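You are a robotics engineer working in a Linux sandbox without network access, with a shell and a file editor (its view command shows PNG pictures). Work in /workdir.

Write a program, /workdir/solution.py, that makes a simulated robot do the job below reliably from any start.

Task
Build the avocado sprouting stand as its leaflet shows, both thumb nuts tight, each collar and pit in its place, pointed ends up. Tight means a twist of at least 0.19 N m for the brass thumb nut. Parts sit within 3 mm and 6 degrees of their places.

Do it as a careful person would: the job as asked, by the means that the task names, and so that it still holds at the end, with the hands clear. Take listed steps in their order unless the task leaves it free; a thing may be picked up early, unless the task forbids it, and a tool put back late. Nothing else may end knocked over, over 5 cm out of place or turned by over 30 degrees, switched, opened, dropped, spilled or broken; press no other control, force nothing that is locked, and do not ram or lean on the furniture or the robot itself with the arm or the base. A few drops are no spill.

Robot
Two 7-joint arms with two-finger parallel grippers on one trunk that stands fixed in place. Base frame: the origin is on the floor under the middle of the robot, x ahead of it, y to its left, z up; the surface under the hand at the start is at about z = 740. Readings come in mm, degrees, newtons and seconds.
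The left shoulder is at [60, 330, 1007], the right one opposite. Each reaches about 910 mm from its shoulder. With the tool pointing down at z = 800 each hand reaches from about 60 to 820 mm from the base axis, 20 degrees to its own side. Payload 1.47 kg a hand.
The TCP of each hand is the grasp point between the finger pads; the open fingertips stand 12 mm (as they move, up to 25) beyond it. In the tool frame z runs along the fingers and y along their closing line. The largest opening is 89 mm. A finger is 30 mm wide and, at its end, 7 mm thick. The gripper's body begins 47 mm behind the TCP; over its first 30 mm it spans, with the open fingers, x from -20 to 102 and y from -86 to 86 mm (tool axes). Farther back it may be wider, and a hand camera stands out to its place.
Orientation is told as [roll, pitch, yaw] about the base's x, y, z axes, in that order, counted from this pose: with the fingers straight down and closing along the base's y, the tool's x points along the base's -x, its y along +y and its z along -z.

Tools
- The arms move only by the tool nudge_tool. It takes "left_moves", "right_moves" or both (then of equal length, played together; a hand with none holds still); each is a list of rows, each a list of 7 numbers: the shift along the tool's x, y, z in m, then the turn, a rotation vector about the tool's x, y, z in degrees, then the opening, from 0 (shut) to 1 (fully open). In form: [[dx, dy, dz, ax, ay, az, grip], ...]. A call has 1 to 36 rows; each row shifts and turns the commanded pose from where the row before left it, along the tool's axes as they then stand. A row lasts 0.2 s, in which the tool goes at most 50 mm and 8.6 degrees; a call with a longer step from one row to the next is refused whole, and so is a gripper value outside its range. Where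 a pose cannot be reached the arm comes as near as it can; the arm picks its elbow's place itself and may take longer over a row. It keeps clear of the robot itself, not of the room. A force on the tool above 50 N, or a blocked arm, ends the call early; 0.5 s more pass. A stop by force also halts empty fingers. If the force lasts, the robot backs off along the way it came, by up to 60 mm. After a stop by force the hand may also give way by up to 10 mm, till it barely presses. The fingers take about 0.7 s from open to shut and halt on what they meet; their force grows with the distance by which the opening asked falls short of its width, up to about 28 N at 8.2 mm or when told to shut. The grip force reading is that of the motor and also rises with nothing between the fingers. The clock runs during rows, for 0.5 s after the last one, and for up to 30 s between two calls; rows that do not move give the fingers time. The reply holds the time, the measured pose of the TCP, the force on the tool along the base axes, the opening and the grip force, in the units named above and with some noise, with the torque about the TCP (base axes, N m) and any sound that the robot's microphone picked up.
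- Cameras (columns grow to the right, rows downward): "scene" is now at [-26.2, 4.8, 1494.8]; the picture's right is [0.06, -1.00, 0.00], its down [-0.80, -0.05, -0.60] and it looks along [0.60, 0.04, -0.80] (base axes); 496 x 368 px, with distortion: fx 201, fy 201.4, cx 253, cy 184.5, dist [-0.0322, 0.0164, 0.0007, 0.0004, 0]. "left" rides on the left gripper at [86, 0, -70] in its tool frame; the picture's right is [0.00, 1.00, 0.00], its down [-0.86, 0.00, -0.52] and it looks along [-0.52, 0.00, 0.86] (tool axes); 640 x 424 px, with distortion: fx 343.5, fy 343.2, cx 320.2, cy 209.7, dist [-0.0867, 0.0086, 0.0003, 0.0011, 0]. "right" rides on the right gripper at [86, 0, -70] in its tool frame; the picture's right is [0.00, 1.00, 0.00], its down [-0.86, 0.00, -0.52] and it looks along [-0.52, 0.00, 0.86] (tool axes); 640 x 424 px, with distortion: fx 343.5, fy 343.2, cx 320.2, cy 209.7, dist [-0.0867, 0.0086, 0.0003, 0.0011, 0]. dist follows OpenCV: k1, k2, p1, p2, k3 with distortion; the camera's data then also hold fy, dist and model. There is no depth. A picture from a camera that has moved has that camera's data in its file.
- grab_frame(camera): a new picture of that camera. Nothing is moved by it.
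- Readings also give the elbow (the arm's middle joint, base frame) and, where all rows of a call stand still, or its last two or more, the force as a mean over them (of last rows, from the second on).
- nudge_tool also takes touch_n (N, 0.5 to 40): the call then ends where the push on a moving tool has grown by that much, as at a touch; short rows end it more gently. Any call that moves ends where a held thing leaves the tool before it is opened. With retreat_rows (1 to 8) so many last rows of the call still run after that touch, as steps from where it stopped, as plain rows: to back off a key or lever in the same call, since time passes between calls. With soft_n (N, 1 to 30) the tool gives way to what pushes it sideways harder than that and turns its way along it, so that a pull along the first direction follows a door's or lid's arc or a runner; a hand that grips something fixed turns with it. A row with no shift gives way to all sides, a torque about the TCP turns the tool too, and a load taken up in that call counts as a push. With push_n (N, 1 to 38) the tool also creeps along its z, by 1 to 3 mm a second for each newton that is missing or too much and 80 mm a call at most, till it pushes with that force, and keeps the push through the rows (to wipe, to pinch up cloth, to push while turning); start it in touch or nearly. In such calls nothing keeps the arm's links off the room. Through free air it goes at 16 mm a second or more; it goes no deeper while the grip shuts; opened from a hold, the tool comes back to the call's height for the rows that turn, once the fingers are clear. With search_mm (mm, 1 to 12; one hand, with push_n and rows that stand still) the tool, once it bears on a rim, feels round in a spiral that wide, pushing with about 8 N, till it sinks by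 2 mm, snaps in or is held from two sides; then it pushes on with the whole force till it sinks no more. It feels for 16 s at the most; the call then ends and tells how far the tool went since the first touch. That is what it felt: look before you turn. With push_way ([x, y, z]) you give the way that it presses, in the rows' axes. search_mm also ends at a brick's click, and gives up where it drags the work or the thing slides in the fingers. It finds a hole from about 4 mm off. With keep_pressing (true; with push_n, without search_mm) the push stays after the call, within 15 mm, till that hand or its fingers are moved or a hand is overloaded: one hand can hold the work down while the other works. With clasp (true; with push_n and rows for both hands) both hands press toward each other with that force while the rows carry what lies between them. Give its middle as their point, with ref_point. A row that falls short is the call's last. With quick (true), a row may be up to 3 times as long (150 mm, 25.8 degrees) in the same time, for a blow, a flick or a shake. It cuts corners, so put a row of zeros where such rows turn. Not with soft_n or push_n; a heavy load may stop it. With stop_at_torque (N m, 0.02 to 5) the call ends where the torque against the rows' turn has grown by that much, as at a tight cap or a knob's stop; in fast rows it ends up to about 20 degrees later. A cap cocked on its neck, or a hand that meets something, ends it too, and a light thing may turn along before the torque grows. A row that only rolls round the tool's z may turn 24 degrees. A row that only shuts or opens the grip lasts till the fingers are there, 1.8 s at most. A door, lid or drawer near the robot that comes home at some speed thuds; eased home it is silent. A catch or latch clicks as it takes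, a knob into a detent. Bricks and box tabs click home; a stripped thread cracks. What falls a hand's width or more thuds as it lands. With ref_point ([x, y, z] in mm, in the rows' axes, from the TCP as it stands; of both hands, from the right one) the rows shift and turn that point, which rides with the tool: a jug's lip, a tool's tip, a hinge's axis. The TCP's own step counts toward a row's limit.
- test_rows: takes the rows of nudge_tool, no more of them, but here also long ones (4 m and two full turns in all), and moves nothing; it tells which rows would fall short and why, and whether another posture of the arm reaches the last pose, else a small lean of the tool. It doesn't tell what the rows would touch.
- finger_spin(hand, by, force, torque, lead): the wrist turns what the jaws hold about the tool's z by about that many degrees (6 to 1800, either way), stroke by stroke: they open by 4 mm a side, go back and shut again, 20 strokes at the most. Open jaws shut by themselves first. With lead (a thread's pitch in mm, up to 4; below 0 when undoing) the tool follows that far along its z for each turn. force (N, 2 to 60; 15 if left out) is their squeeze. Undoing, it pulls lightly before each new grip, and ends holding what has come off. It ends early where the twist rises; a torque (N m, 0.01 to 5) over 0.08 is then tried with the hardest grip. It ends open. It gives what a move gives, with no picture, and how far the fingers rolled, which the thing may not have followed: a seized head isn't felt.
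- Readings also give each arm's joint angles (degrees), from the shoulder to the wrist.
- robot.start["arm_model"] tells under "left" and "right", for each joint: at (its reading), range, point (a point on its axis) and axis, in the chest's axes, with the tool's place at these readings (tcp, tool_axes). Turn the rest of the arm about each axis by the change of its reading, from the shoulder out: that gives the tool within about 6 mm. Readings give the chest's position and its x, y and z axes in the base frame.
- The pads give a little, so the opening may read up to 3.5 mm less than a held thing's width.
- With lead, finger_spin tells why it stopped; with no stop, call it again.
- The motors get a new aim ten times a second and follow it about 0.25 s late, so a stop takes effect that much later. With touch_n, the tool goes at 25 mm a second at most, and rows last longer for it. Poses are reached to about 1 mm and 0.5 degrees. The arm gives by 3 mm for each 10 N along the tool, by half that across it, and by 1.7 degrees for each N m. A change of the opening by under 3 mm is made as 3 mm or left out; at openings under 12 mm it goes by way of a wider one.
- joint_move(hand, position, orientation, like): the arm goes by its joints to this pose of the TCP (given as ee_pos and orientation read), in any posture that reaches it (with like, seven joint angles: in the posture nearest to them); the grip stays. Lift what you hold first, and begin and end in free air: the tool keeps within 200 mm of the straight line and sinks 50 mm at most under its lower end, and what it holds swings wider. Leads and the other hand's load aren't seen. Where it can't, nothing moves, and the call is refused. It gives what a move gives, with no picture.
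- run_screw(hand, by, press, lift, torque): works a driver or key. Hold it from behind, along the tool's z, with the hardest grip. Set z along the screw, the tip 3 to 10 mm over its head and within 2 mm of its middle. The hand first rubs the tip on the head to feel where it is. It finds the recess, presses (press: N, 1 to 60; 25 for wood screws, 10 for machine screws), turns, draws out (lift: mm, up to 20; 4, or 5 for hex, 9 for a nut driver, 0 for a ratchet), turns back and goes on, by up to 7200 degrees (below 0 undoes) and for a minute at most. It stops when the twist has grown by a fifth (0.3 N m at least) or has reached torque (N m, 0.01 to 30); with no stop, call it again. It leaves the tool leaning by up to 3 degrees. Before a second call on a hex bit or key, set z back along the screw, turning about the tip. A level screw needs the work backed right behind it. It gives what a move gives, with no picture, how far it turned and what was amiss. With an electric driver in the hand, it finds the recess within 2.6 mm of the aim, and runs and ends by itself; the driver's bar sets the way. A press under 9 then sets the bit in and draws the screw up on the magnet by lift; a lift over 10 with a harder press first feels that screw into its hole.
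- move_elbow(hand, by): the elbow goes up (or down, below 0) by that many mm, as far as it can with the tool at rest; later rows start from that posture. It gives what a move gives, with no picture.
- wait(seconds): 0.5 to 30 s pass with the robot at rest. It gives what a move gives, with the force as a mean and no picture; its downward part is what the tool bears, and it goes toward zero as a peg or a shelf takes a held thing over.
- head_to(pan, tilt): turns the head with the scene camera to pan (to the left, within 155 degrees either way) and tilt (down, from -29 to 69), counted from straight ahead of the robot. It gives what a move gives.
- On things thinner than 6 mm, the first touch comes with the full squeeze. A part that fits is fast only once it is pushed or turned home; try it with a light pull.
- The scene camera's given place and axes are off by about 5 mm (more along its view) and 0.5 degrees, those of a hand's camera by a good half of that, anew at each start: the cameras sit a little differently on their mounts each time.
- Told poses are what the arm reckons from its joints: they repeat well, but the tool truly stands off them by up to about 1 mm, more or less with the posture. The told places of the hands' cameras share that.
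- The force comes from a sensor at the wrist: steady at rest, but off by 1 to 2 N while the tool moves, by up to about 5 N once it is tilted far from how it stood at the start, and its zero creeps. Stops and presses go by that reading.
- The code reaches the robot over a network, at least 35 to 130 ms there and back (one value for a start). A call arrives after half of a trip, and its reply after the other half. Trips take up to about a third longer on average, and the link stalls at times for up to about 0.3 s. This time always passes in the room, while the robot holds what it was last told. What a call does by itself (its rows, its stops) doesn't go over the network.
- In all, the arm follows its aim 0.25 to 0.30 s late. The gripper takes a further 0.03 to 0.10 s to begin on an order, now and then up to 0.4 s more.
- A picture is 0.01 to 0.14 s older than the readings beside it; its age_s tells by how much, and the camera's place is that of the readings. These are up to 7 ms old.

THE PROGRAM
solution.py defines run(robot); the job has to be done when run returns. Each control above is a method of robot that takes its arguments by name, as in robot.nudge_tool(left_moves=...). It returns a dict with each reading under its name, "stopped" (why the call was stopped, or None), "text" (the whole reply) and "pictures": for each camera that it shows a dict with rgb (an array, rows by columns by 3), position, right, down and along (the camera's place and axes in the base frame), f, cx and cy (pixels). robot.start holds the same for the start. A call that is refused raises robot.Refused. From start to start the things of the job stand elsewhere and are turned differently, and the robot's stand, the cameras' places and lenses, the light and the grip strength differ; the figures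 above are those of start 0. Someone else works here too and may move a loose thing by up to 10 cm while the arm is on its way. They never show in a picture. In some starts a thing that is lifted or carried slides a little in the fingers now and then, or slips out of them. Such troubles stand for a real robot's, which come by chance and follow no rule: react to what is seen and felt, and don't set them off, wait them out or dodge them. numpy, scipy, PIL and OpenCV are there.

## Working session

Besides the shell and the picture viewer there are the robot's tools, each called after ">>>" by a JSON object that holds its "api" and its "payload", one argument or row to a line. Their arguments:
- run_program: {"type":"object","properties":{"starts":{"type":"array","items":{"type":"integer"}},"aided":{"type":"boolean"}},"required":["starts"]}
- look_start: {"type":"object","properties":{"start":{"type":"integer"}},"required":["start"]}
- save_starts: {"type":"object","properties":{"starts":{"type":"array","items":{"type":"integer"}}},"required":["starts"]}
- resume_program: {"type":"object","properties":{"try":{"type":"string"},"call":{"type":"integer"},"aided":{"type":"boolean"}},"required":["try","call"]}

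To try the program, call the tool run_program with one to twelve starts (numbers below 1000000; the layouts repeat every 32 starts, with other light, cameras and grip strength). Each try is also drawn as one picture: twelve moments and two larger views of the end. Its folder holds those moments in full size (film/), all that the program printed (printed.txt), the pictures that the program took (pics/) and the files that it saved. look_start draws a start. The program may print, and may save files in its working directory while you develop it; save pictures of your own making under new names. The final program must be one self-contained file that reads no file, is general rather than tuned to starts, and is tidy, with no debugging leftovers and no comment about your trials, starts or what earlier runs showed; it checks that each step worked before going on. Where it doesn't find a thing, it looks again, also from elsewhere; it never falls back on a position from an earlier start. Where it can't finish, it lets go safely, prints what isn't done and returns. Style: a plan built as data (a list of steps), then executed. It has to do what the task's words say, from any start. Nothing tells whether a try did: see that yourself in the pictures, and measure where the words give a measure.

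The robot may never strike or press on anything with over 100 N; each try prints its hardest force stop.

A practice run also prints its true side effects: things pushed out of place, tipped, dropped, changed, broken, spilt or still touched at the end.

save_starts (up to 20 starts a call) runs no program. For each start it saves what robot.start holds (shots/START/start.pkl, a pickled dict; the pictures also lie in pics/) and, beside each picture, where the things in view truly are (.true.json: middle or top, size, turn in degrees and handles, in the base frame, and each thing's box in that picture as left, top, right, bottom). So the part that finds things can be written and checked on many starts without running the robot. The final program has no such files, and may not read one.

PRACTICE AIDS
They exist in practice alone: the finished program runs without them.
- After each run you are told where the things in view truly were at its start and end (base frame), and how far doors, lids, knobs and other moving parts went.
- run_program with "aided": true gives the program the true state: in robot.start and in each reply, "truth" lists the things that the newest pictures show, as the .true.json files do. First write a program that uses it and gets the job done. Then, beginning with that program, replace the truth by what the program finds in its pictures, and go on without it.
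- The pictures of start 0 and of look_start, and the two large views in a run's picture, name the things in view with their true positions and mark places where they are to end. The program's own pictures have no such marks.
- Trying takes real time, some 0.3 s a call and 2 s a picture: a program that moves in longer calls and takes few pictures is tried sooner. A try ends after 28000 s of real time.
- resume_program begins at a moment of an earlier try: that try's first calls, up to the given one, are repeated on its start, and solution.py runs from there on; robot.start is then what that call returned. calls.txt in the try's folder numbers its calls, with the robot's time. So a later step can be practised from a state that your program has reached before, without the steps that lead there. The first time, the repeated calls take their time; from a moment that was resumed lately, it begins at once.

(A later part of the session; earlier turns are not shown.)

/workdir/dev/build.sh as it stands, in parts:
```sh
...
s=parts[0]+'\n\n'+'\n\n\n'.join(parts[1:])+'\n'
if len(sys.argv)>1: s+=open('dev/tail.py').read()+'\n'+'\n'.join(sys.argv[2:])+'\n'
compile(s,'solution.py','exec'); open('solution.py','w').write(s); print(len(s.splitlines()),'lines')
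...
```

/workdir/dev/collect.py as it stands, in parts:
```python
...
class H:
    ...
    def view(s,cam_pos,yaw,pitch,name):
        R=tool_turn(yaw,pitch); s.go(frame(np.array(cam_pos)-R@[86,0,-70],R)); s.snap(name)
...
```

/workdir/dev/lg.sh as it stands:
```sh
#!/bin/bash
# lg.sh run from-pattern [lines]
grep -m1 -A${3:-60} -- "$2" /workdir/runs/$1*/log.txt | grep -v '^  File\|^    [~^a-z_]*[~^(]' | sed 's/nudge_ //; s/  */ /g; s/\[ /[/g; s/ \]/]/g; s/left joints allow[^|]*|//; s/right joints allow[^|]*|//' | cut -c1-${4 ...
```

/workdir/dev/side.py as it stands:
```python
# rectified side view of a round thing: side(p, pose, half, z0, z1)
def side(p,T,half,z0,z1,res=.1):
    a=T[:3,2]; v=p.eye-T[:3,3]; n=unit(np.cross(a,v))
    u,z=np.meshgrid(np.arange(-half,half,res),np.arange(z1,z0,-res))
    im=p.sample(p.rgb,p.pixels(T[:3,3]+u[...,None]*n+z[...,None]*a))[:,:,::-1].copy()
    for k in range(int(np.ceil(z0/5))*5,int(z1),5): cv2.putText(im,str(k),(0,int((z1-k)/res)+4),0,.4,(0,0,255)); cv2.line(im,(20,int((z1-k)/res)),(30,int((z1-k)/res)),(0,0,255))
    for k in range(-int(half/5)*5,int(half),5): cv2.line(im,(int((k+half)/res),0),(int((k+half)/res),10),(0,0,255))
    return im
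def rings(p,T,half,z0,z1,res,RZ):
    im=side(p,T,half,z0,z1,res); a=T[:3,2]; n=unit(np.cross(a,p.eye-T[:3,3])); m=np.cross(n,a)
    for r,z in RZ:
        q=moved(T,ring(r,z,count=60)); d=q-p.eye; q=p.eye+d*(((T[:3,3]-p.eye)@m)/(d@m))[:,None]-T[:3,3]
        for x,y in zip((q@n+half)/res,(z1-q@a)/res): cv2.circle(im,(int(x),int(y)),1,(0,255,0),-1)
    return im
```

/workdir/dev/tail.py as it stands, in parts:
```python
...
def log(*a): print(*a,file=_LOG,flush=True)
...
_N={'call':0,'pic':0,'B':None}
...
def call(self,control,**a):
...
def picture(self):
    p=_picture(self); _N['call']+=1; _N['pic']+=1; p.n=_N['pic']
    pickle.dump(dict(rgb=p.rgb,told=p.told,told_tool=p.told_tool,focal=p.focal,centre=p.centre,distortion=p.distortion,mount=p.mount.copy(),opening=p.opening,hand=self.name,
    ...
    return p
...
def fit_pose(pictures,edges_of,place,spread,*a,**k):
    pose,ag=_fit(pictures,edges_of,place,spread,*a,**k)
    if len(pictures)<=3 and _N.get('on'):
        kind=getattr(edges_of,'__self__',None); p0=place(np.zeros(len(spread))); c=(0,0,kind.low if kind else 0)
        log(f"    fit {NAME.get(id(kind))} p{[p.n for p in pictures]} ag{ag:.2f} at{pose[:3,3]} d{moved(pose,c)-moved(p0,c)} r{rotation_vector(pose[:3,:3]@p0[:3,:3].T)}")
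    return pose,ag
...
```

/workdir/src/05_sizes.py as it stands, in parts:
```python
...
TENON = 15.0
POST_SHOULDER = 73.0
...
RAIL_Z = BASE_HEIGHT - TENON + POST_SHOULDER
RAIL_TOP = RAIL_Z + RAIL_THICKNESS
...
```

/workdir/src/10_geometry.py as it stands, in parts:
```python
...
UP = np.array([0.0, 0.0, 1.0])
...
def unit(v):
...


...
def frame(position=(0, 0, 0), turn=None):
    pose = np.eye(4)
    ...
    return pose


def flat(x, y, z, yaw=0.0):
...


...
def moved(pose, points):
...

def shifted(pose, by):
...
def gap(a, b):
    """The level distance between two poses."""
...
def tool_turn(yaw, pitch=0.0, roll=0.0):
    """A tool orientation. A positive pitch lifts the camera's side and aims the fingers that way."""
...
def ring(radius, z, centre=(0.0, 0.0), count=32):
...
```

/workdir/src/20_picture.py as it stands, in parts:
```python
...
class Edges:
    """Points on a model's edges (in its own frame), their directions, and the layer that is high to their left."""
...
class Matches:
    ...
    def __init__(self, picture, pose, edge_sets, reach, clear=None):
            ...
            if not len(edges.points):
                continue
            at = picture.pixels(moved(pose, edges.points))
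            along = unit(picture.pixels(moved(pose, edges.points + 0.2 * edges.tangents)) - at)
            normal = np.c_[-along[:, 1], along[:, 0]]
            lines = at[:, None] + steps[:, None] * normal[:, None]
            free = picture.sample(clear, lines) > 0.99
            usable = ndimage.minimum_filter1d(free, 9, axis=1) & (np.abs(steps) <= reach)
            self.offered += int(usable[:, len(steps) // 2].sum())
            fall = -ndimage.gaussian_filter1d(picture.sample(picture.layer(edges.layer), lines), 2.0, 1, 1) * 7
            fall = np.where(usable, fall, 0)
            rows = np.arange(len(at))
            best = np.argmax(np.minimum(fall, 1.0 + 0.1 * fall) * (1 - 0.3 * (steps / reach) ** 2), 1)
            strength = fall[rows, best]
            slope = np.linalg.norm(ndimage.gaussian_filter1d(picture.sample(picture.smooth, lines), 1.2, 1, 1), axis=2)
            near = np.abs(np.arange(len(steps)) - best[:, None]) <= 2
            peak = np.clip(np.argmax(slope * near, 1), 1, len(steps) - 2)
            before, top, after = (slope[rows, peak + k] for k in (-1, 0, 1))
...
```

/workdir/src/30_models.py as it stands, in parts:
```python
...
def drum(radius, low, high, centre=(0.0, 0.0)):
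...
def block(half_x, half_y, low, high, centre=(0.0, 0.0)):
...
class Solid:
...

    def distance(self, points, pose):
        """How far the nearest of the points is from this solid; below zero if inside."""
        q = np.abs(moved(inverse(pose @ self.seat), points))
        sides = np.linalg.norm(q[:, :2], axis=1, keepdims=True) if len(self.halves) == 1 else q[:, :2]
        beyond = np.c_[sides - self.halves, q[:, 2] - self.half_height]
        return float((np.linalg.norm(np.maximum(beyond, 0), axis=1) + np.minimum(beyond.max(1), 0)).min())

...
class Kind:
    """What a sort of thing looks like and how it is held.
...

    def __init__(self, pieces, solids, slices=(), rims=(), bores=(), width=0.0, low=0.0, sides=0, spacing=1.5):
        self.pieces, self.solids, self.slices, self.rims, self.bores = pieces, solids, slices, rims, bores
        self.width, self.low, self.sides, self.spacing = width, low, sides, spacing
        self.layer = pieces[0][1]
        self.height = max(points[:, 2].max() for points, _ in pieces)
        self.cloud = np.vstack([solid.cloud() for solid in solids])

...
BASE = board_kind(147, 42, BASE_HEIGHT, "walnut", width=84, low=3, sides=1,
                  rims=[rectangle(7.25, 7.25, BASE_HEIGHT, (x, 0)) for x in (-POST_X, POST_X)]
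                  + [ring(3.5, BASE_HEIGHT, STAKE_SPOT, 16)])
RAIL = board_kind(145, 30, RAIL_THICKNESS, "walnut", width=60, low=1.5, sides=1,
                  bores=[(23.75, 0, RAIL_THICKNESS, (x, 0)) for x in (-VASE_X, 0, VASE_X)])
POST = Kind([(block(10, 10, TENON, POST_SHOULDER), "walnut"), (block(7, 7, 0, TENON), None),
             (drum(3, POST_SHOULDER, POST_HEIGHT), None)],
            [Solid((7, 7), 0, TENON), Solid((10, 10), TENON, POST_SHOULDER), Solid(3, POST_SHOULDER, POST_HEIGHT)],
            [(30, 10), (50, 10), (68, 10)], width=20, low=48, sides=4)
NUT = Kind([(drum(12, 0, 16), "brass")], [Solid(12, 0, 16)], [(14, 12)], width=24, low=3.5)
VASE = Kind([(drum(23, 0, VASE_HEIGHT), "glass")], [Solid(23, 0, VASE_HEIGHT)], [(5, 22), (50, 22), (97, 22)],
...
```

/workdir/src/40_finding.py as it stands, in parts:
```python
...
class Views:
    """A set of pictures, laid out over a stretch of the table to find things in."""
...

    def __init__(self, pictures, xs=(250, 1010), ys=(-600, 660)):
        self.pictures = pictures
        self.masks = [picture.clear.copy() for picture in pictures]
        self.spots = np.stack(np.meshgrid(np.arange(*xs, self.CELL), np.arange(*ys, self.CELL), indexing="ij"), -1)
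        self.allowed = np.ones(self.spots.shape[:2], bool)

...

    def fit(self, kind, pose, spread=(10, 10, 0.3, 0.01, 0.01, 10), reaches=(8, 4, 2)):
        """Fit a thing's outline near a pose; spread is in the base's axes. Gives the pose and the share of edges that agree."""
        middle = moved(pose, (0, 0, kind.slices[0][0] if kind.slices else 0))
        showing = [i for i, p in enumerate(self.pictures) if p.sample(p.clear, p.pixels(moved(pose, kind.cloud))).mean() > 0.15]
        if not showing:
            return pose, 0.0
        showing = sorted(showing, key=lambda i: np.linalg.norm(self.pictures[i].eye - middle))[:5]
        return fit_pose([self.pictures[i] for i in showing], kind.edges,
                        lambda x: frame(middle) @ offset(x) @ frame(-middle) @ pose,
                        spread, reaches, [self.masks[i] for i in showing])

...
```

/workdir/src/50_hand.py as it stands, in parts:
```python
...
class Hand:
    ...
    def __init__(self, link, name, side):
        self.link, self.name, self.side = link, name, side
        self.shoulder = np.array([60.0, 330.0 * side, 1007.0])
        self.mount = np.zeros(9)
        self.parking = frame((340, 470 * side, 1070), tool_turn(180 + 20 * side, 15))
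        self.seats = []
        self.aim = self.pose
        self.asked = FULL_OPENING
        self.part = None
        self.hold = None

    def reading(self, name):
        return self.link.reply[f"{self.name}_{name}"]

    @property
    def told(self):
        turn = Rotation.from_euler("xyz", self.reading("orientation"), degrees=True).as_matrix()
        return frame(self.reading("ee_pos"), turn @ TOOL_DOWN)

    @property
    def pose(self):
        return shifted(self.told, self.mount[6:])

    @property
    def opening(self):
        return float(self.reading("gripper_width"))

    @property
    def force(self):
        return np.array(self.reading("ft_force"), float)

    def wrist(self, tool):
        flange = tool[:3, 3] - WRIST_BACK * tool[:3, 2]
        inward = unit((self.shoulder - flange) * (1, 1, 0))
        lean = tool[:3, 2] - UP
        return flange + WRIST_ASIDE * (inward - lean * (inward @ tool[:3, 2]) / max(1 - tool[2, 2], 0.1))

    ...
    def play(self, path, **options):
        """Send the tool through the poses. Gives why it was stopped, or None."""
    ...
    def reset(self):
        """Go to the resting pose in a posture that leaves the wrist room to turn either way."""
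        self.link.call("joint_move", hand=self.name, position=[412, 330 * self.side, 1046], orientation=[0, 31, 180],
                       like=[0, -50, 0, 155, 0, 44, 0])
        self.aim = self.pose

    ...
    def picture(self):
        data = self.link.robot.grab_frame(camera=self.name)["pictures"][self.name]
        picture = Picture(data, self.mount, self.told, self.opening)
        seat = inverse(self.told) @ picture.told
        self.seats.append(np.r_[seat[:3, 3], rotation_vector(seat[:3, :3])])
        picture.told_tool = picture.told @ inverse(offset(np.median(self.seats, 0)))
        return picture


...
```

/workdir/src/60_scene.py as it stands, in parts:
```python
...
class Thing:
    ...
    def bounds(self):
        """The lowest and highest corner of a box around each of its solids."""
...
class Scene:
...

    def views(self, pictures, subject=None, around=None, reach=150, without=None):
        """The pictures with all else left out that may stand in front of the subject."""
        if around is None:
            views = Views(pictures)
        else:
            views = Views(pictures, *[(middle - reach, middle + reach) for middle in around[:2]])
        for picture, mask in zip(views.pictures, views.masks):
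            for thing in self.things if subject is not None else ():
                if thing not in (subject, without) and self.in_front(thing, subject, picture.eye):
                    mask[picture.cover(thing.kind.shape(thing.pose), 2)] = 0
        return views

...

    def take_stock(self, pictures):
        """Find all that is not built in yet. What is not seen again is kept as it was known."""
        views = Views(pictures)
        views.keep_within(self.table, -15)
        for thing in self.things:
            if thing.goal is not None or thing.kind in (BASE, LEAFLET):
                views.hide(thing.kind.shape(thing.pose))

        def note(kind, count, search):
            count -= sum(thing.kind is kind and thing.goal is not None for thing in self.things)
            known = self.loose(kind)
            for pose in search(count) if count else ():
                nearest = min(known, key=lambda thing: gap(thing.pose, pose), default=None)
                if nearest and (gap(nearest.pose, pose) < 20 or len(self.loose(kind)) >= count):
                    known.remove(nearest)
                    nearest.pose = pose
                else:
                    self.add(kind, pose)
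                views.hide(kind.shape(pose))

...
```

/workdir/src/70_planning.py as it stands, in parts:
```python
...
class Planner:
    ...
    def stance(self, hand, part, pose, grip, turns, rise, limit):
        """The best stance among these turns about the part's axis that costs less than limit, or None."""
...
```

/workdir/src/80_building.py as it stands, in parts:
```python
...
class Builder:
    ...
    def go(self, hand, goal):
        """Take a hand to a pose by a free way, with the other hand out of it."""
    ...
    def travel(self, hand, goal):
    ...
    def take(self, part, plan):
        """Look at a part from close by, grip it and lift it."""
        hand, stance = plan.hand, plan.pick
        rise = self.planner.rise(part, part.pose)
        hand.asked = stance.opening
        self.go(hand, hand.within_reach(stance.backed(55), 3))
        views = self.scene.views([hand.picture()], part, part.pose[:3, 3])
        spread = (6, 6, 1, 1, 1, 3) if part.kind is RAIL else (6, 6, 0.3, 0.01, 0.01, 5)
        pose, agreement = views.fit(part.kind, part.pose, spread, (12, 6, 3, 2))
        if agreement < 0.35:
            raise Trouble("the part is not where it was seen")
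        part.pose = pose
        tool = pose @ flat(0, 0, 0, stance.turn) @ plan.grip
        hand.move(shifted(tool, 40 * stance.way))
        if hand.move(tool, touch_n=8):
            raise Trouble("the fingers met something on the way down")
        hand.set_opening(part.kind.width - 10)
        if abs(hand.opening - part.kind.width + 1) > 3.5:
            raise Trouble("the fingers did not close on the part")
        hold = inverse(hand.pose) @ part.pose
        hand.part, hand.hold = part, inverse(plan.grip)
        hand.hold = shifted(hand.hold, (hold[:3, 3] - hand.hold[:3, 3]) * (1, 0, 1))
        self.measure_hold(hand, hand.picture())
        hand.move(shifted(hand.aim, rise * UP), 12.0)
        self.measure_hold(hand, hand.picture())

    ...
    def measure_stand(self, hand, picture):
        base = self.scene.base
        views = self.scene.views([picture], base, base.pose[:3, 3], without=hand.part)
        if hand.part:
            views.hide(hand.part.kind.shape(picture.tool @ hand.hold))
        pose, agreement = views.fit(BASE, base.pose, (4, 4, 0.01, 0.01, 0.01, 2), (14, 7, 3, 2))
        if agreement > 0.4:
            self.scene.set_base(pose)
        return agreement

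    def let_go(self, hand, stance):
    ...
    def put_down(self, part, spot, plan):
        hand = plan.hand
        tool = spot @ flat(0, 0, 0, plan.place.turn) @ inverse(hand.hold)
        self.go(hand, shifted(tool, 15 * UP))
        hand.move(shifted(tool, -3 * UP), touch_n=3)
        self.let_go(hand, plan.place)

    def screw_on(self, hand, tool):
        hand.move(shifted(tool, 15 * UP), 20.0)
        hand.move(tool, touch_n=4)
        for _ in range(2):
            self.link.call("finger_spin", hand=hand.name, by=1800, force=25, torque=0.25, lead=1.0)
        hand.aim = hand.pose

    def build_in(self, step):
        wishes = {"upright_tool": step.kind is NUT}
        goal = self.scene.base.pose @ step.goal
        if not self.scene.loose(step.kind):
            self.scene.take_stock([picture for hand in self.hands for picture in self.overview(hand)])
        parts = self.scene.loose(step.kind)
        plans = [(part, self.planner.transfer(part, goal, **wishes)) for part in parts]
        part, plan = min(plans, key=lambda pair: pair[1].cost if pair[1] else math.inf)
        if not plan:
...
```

View /workdir/pics/m.png

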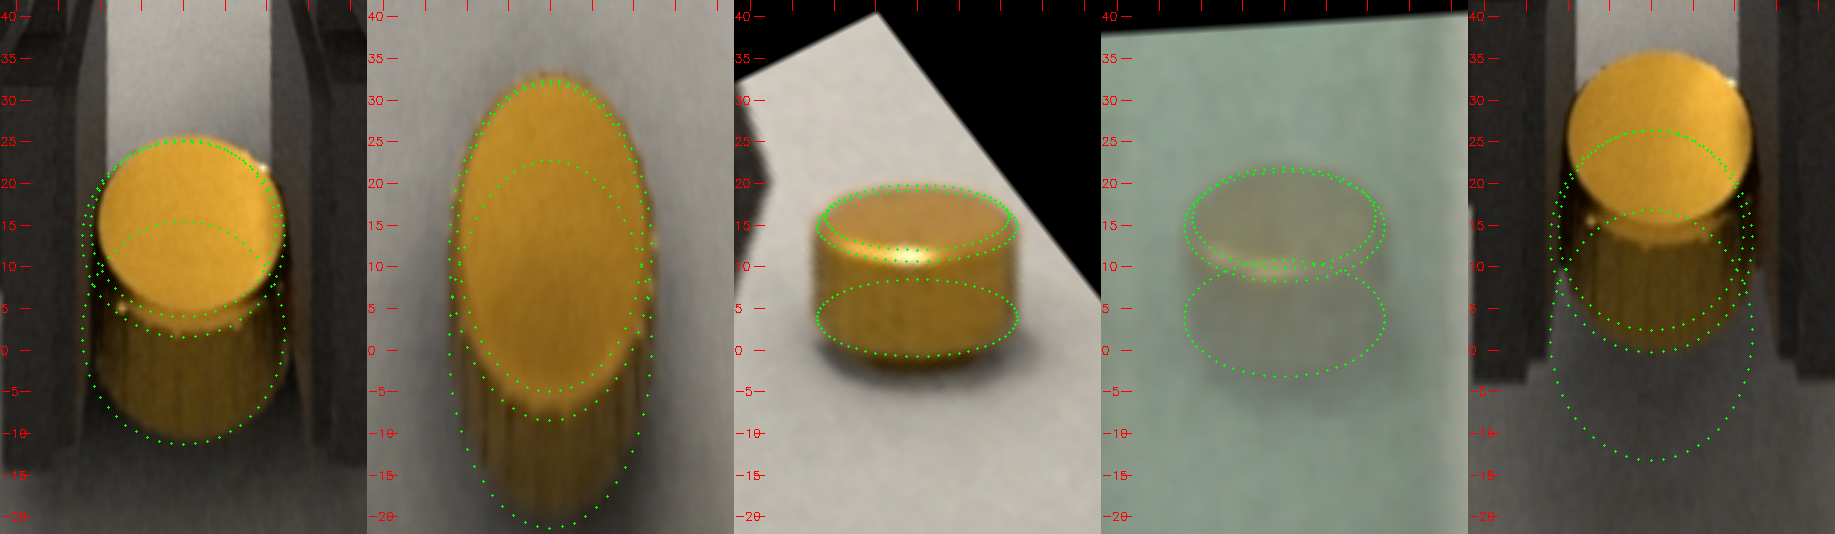

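```bash
cd /workdir
python - <<'E'
s=open('src/30_models.py').read()
s=s.replace('''    def distance(self, points, pose):
        """How far the nearest of the points is from this solid; below zero if inside."""
''','''    def distance(self, points, pose):
        return float(self.distances(points, pose).min())

    def distances(self, points, pose):
        """How far each point is from this solid; below zero if inside."""
''').replace("return float((np.linalg.norm(np.maximum(beyond, 0), axis=1) + np.minimum(beyond.max(1), 0)).min())","return np.linalg.norm(np.maximum(beyond, 0), axis=1) + np.minimum(beyond.max(1), 0)")
s=s.replace('NUT = Kind([(drum(12, 0, 16), "brass")]','NUT = Kind([(np.vstack([drum(12, 3.6, 14.8), ring(11, 16)]), "brass")]')
s=s.replace("sides=0, spacing=1.5):","sides=0, spacing=1.5, layer=None):").replace("self.layer = pieces[0][1]","self.layer = layer or pieces[0][1]")
s=s.replace('''POST = Kind([(block(10, 10, TENON, POST_SHOULDER), "walnut"), (block(7, 7, 0, TENON), None),''','''STAND = Kind([*BASE.pieces, (block(145, 30, RAIL_Z, RAIL_TOP), "walnut")], BASE.solids, BASE.slices,
             bores=[(radius, RAIL_Z, RAIL_TOP, centre) for radius, _, _, centre in RAIL.bores], spacing=3.0)
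POST = Kind([(block(10, 10, TENON, POST_SHOULDER), "dark"), (block(7, 7, 0, TENON), None),''').replace("width=20, low=48, sides=4)",'width=20, low=48, sides=4, layer="walnut")')
open('src/30_models.py','w').write(s)

s=open('src/20_picture.py').read()
s=s.replace('''            self.offered += int(usable[:, len(steps) // 2].sum())
''','''            usable &= usable[:, [len(steps) // 2]]
            self.offered += int(usable.any(1).sum())
''')
open('src/20_picture.py','w').write(s)

s=open('src/40_finding.py').read()
s=s.replace("ys=(-600, 660)):\n        self.pictures = pictures\n","ys=(-600, 660), screens=()):\n        self.pictures, self.screens = pictures, screens\n")
s=s.replace('''        return fit_pose([self.pictures[i] for i in showing], kind.edges,''','''        return fit_pose([self.pictures[i] for i in showing], lambda picture, at: self.edges_in_view(kind, picture, at),''')
s=s.replace('''    def fit(self, kind''','''    def edges_in_view(self, kind, picture, pose):
        """A thing's edges, but for those that other things screen from the camera."""
        result = []
        for edges in kind.edges(picture, pose):
            points = moved(pose, edges.points)
            sight = (points + np.arange(8, 260, 5.0)[:, None, None] * unit(picture.eye - points)).reshape(-1, 3)
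            free = np.ones(len(sight), bool)
            for thing in self.screens:
                for solid, (low, high) in zip(thing.kind.solids, thing.bounds()):
                    near = ((sight > low - 2) & (sight < high + 2)).all(1)
                    free[near] &= solid.distances(sight[near], thing.pose) > 2
            free = free.reshape(-1, max(len(points), 1)).all(0)[:len(points)]
            result.append(Edges(edges.points[free], edges.tangents[free], edges.layer))
        return result

    def fit(self, kind''')
open('src/40_finding.py','w').write(s)

s=open('src/60_scene.py').read()
a=s.index('    def views('); b=s.index('    def take_stock(')
s=s[:a]+'''    def views(self, pictures, subject, reach=150):
        """The pictures, for finding a thing near where it is known to be."""
        own = (BASE, RAIL) if subject is self.base else ()
        screens = [thing for thing in self.things if thing is not subject and gap(thing.pose, subject.pose) < 400
                   and not (thing.kind in own and thing.goal is not None)]
        return Views(pictures, *[(middle - reach, middle + reach) for middle in subject.pose[:2, 3]], screens)

    def built(self, kind):
        return [thing for thing in self.things if thing.kind is kind and thing.goal is not None]

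'''+s[b:]
s=s.replace("count -= sum(thing.kind is kind and thing.goal is not None for thing in self.things)","count -= len(self.built(kind))")
open('src/60_scene.py','w').write(s)

s=open('src/50_hand.py').read()
s=s.replace('''    def wrist(self''','''    @property
    def joints(self):
        return np.array(self.reading("joint angles"), float)

    def cramped(self):
        """Whether the elbow has wandered so far that a joint may run out of travel."""
        return bool((np.abs(self.joints[[0, 2, 4]]) > (100, 100, 60)).any())

    def wrist(self''')
s=s.replace("        self.parking =","        self.rest = frame((412, 330 * side, 1046), tool_turn(180, 31))\n        self.parking =")
s=s.replace("position=[412, 330 * self.side, 1046]","position=self.rest[:3, 3].tolist()")
s=s.replace("        return picture\n","        if self.part:\n            self.part.pose = picture.tool @ self.hold\n        return picture\n")
open('src/50_hand.py','w').write(s)

s=open('src/80_building.py').read()
s=s.replace("self.scene.views([hand.picture()], part, part.pose[:3, 3])","self.scene.views([hand.picture()], part)")
a=s.index('        views = self.scene.views([picture], base'); b=s.index('        if agreement > 0.4:')
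s=s[:a]+'''        kind = STAND if self.scene.built(RAIL) else BASE
        pose, agreement = self.scene.views([picture], base).fit(kind, base.pose, (4, 4, 0.01, 0.01, 0.01, 2), (14, 7, 3, 2))
'''+s[b:]
s=s.replace('''        hand.asked = stance.opening
''','''        if hand.cramped():
            self.go(hand, hand.rest)
            hand.reset()
        hand.asked = stance.opening
''')
a=s.index('        for _ in range(2):\n            self.link.call("finger_spin"'); b=s.index('    def build_in')
s=s[:a]+'''        wrist = hand.joints[6]
        for _ in range(6):
            if self.link.call("finger_spin", hand=hand.name, by=1800, force=25, torque=0.25, lead=1.0)["stopped"]:
                break
        hand.aim = hand.pose
        hand.part.pose, hand.part = tool @ hand.hold, None
        hand.asked = 50
        hand.play([hand.aim] * 3 + [shifted(hand.aim, 55 * UP)])
        back = (hand.joints[6] - wrist) * hand.side
        hand.play([hand.aim @ flat(0, 0, 0, back * share) for share in (0.25, 0.5, 0.75, 1)])

'''+s[b:]
s=s.replace('''        self.let_go(hand, plan.place)
        part.goal''','''        if hand.part:
            self.let_go(hand, plan.place)
        part.goal''')
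open('src/80_building.py','w').write(s)
s=open('dev/tail.py').read()
s=s.replace("kind=getattr(edges_of,'__self__',None);","kind=getattr(edges_of,'__self__',None) or next((c.cell_contents for c in edges_of.__closure__ if isinstance(c.cell_contents,Kind)),None);")
s=s.replace("    extra=[","    if control=='finger_spin' and not _N.get('fs'): _N['fs']=1; log(r['text'].replace('\\n',' | '), [k for k in r if not k.startswith(('left','right'))])\n    extra=[")
open('dev/tail.py','w').write(s)
E
dev/build.sh dev "PLAN[13:]=[]"
```

```text
1494 lines
```

>>> {"api": "run_program", "payload": {
  "starts": [2]
}}

```text
start 2: the program ran to its end; ended at 374 s after 116 calls; force stops 0; side effects: none; picture: runs/011_start2/film.png
truly, at the start (base frame, mm): sprouting stand base middle [649.0, -10.0, 751.0], turned -89.0 degrees; stand post middle [522.0, 237.0, 791.0], turned -99.0 degrees; stand post middle [513.0, 182.0, 791.0], turned -99.0 degrees; vase rail middle [442.0, -61.0, 755.0], turned -58.0 degrees; glass vase middle [599.0, 292.0, 790.0], turned -170.0 degrees; white pit collar middle [484.0, -372.0, 749.0], turned -95.0 degrees; bare avocado pit middle [725.0, -290.0, 809.0], turned -97.0 degrees; glass vase middle [402.0, 127.0, 790.0], turned 54.0 degrees; teal pit collar middle [565.0, -316.0, 749.0], turned 146.0 degrees; sprouted avocado pit middle [718.0, -350.0, 807.0], turned -97.0 degrees; glass vase middle [785.0, 279.0, 790.0], turned -165.0 degrees; yellow pit collar middle [745.0, -149.0, 749.0], turned 92.0 degrees; leafy avocado pit middle [499.0, -266.0, 758.0], turned 141.0 degrees; bamboo stake middle [714.0, -385.0, 852.0], turned -97.0 degrees; brass thumb nut middle [339.0, 282.0, 748.0], turned 26.0 degrees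; brass thumb nut middle [591.0, 221.0, 748.0], turned -116.0 degrees
truly, at the end (base frame, mm): sprouting stand base middle [649.0, -10.0, 751.0], turned -89.0 degrees; stand post middle [651.0, -140.0, 793.0], turned -179.0 degrees; stand post middle [648.0, 120.0, 793.0], turned -2.0 degrees; vase rail middle [649.0, -9.0, 824.0], turned -89.0 degrees; glass vase middle [599.0, 292.0, 790.0], turned -170.0 degrees; white pit collar middle [484.0, -372.0, 749.0], turned -95.0 degrees; bare avocado pit middle [725.0, -290.0, 809.0], turned -97.0 degrees; glass vase middle [402.0, 127.0, 790.0], turned 54.0 degrees; teal pit collar middle [565.0, -316.0, 749.0], turned 146.0 degrees; sprouted avocado pit middle [718.0, -350.0, 807.0], turned -97.0 degrees; glass vase middle [785.0, 279.0, 790.0], turned -165.0 degrees; yellow pit collar middle [745.0, -149.0, 749.0], turned 92.0 degrees; leafy avocado pit middle [499.0, -266.0, 758.0], turned 141.0 degrees; bamboo stake middle [714.0, -385.0, 852.0], turned -97.0 degrees; brass thumb nut middle [648.0, 120.0, 837.0], turned -4.0 degrees; brass thumb nut middle [582.0, 167.0, 748.0], turned -116.0 degrees
ers did not close on the part")
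<run_path>.Trouble: the fingers did not close on the part
```

```bash
cd /workdir; dev/lg.sh 011_start2 "STOCK" 110 900 | grep -v "^ #[0-9]* t[0-9]* [lr] n[0-9]* p.*w[0-9.]* *$" | grep -v STOCK
```

```text
STEP the post at the NEW end cpu 23
 #40 t99 l n31 p[512.8 182.2 872.5] a[76.1 -0.2 0.2] F[0.7 0.3 -0.4] w42.5 q[79 18 -64 123 20 51 -101]
 fit POST p[17] ag0.93 at[513.3 182.4 744.5] d[0.1 -0.1 -0.1] r[-0. -0. 4.9]
 #43 t102 l n1 {'touch_n': 8} p[513.8 183.2 818.1] a[81. -0.2 -0.1] F[0.5 0.8 -0.2] w42.5 
 fit POST p[18] ag0.90 at[513.3 183.6 743.5] d[0.3 1.2 -0.7] r[0.3 -0.2 0.]
 fit POST p[19] ag0.95 at[513. 181.9 771.2] d[0.4 2.1 0.5] r[-2.5 0.3 0.]
 #48 t109 l n16 p[646.8 119.6 846.2] a[-179.4 0.1 0.2] F[0.3 0.4 -0.7] w20.2 q[60 55 -62 83 50 71 -6]
 fit POST p[20] ag0.98 at[645.5 119.4 771.8] d[-1.6 0. -1.] r[0.1 0.4 0.]
 fit BASE p[20] ag0.97 at[648.6 -10. 740.] d[-0.3 -0. -0.] r[-0. -0. 0.]
 home [646.8 120. 820.3]
 #52 t113 l n1 {'touch_n': 4} p[646.8 120.3 819.7] a[-179.4 -0. 0.2] F[0. 0.5 1.7] w20.2 
 fit BASE p[21] ag0.86 at[648.5 -9.8 740.] d[-0.1 0.2 -0.] r[-0. -0. 0.1]
STEP the post at the IN LEAF end cpu 23
 #56 t120 l n17 p[340.7 470.1 1069.9] a[-160.2 15.1 0.3] F[1. -0.4 0.7] w42.1 q[114 52 -156 140 27 76 -32]
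 #57 t125 r n21 p[520.6 233. 870.1] a[-102.8 9.9 -0.3] F[0.4 -0.4 -0.2] w42.1 q[-106 -66 122 52 58 76 -48]
 fit POST p[22] ag0.94 at[522.9 236.1 744.6] d[0.7 -1.2 -0.2] r[-0. 0. 3.3]
 #60 t128 r n1 {'touch_n': 8} p[522.4 233.9 820.2] a[-99.3 9.9 0.2] F[0. -0.2 0.1] w42.1 
 fit POST p[23] ag1.00 at[522.9 235.9 743.4] d[-0.2 -0.2 -1.1] r[0.3 0.1 0.]
 fit POST p[24] ag1.00 at[522.6 236. 769.8] d[-0.2 -0. -0.7] r[0.3 0.1 0.]
 #65 t135 r n14 p[647.6 -140.6 849.2] a[-179.5 10. 0.] F[-0.3 -0.1 -0.2] w20.2 q[-108 -59 106 96 63 63 -16]
 fit POST p[25] ag0.99 at[649.8 -140.3 772.8] d[-0.2 0.2 -1.] r[0.1 -0.1 0.]
 fit BASE p[25] ag0.99 at[648.9 -9.6 740.] d[0.4 0.2 0.] r[-0. 0. 0.1]
 home [648. -139.7 822.4]
 #69 t138 r n1 {'touch_n': 4} p[647.7 -139.7 834.5] a[-179.4 9.9 0.] F[-0.5 0.1 0.] w20.2 STOP row 1: touch 
 #70 t156 r n2 {'push_n': 8, 'search_mm': 2.5, 'push_way': [-0.17, -0.0, 0.98]} p[646.9 -139.5 820.7] a[-179.8 10.5 0.6] F[-1.2 -3.3 10.1] w20.2 
  the right tool went since the first touch: [-1.2, 0.2, -1.1] M [-0.12, -0.1, -0.04]
 fit BASE p[26] ag0.94 at[649.1 -10.2 740.] d[0.2 -0.6 0.] r[-0. 0. -0.3]
STEP the rail cpu 24
 #74 t165 r n17 p[341.1 -469.5 1071.4] a[160.2 15. 0.2] F[-0.4 -0.1 -0.1] w42.1 q[-76 -55 29 139 33 80 -38]
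 #76 t170 l joint_ n0 p[411.3 330.1 1045.8] a[-179.8 31.2 0.] F[0.9 -1.1 1.3] w42.1 
 #77 t174 l n15 p[438.3 -62.2 829.2] a[121.6 2.9 -5.6] F[0.1 0.5 0.3] w82.1 q[28 23 21 113 -19 43 3]
 fit RAIL p[27] ag0.89 at[442.6 -61.7 751.7] d[0.1 -0.4 0.7] r[-0. -0.3 0.1]
 #80 t177 l n1 {'touch_n': 8} p[439.6 -61.4 773.5] a[121.8 3.4 -5.6] F[0.4 -0.3 0.1] w82.1 
 fit RAIL p[28] ag0.87 at[442.2 -61.8 751.5] d[-0.3 0.3 -0.2] r[0. 0.2 -0.1]
 fit RAIL p[29] ag0.89 at[441.5 -61.7 765.] d[-0.4 0.4 -0.2] r[0.1 0.2 -0.1]
 #85 t182 l n8 p[573.8 -10.4 868.1] a[90.5 -0.1 0.1] F[0. 0. -0.6] w60.1 q[15 36 24 86 -16 61 -46]
 fit RAIL p[30] ag0.72 at[573.7 -9.5 844.9] d[-0.3 0.9 -0.9] r[0.6 0.1 -0.2]
 fit BASE p[30] ag1.00 at[649.9 -9.8 740.] d[0.8 0.4 -0.] r[0. 0. 0.]
 home [649.9 -9.2 842.1]
 #89 t187 l n1 {'touch_n': 4} p[650.2 -9.6 843.] a[90.3 0.1 -0.2] F[0.1 0.5 0.3] w60.1 STOP row 1: touch 
 fit STAND p[31] ag0.66 at[650.2 -9.1 740.] d[0.3 0.7 0.] r[-0. -0. -0.1]
STEP the thumb nut at the NEW end cpu 26
 #93 t193 l n12 p[337.1 282.1 824.] a[166.4 -0.3 -0.] F[0.3 0. -0.3] w46.4 q[-2 -23 13 165 8 38 -10]
 fit NUT p[32] ag0.78 at[339.5 281.2 739.8] d[0.7 -1.3 0.] r[-0. 0. 0.9]
 #96 t196 l n1 {'touch_n': 8} p[338.6 280.7 769.4] a[167.2 0. -0.1] F[0.4 0.4 -0.3] w46.4 
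 fit NUT p[33] ag0.80 at[339.4 280.7 739.9] d[-0. -0. 0.4] r[-0.1 -0.5 -0.]
 fit NUT p[34] ag0.80 at[339.2 280.7 749.8] d[-0.4 0.1 0.1] r[-0. -0.1 -0.]
 #101 t202 l n12 p[649.1 120.9 868.4] a[150.3 0.1 0.1] F[0.1 0.2 -0.9] w23.8 q[7 36 17 84 -11 61 -4]
 fit NUT p[35] ag0.80 at[649. 120.7 839.7] d[0.1 -0. 0.8] r[0.1 0.2 -0.]
 fit STAND p[35] ag0.59 at[648.5 -9.8 740.] d[-1.7 -0.8 0.] r[0. -0. -0.]
 home [648. 120.2 858.5]
 #105 t206 l n1 {'touch_n': 4} p[648.4 119.9 864.2] a[150.3 0.2 0.1] F[0.4 0.3 -0.9] w23.8 STOP row 1: touch 
 #106 t269 l finger n0 {'by': 1800, 'force': 25, 'torque': 0.25, 'lead': 1.0} p[647.9 120.8 861.6] a[-20.2 -1. -0.2] F[0.2 0.2 -0.6] w35.6 
time_s: 269.1 | left_ee_pos: [648.0, 120.9, 861.8] | left_orientation: [-0.2, -1.0, -20.2] | left_ft_force: [0.2, 0.2, -0.6] | left_mean force: [0.04, 0.12, -0.6] | left_moment: [-0.03, 0.02, 0.0] | left_gripper_width: 35.6 | left_grasp_force: 0.1 | left_joint angles: [-9.2, 41.5, 39.1, 85.1, -27.9, 62.4, -164.7] | left_elbow: [286.9, 332.9, 1199.0] | right_ee_pos: [341.8, -469.7, 1071.6] | right_orientation: [0.2, 15.0, 160.2] | right_ft_force: [-0.3, 0.0, 0.3] | right_mean force: [-0.36, 0.03, 0.25] | right_moment: [-0.02, -0.04, -0.01] | right_gripper_width: 42.1 | right_grasp_force: 0.1 | right_joint angles: [-75.4, -55.1, 29.3, 139.3, 32.6, 79.8, -37.6] | right_elbow: [31.0, -115.9, 1211.9] | chest position: [0.1, -0.1, 1007.1] | chest axes: [[1.0, 0.0, 0.0], [0.0, 1.0, 0.0], [0.0, 0.0, 1.0]] | head pan, tilt: [1.8, 51.3] | fingers rolled: 1070.0 | strokes: 7 ['stopped', 'text', 'ti
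 fingers rolled: 1070.0 | strokes: 7 M [-0.03, 0.02, 0.0]
 #107 t329 l finger n0 {'by': 1800, 'force': 25, 'torque': 0.25, 'lead': 1.0} p[647.1 120.2 859.5] a[-20.4 -0.8 -0.3] F[0.3 0.2 -0.1] w35.6 
 fingers rolled: 900.0 | strokes: 6 M [-0.03, 0.04, 0.0]
 #108 t362 l finger n0 {'by': 1800, 'force': 25, 'torque': 0.25, 'lead': 1.0} p[647. 120.7 859.4] a[-176.7 0.7 0.5] F[0.3 0.4 -0.3] w36.0 STOP the twist at the wrist rose to the torque asked for 
 fingers rolled: 208.0 | strokes: 4 | stopped: the twist at the wrist rose to the torque asked for M [-0.05, 0.05, 0.01]
 fit STAND p[36] ag0.74 at[647.5 -9.4 740.] d[-1. 0.4 -0.] r[-0. 0. 0.]
STEP the thumb nut at the IN LEAF end cpu 27
 #112 t369 l n13 p[591.4 221. 823.6] a[78.1 0.1 -0.1] F[0.2 0.3 -0.3] w46.1 q[-2 25 15 110 -9 46 -84]
 fit NUT p[37] ag0.93 at[590.7 220.1 739.7] d[-0.2 -0.6 -0.] r[0. 0. -1.2]
 #115 t372 l n1 {'touch_n': 8} p[590.2 220.3 767.9] a[76.7 0.1 -0.1] F[0.1 0.5 -0.1] w46.1 
TROUBLE the fingers did not close on the part
Traceback (most recent call last):
```

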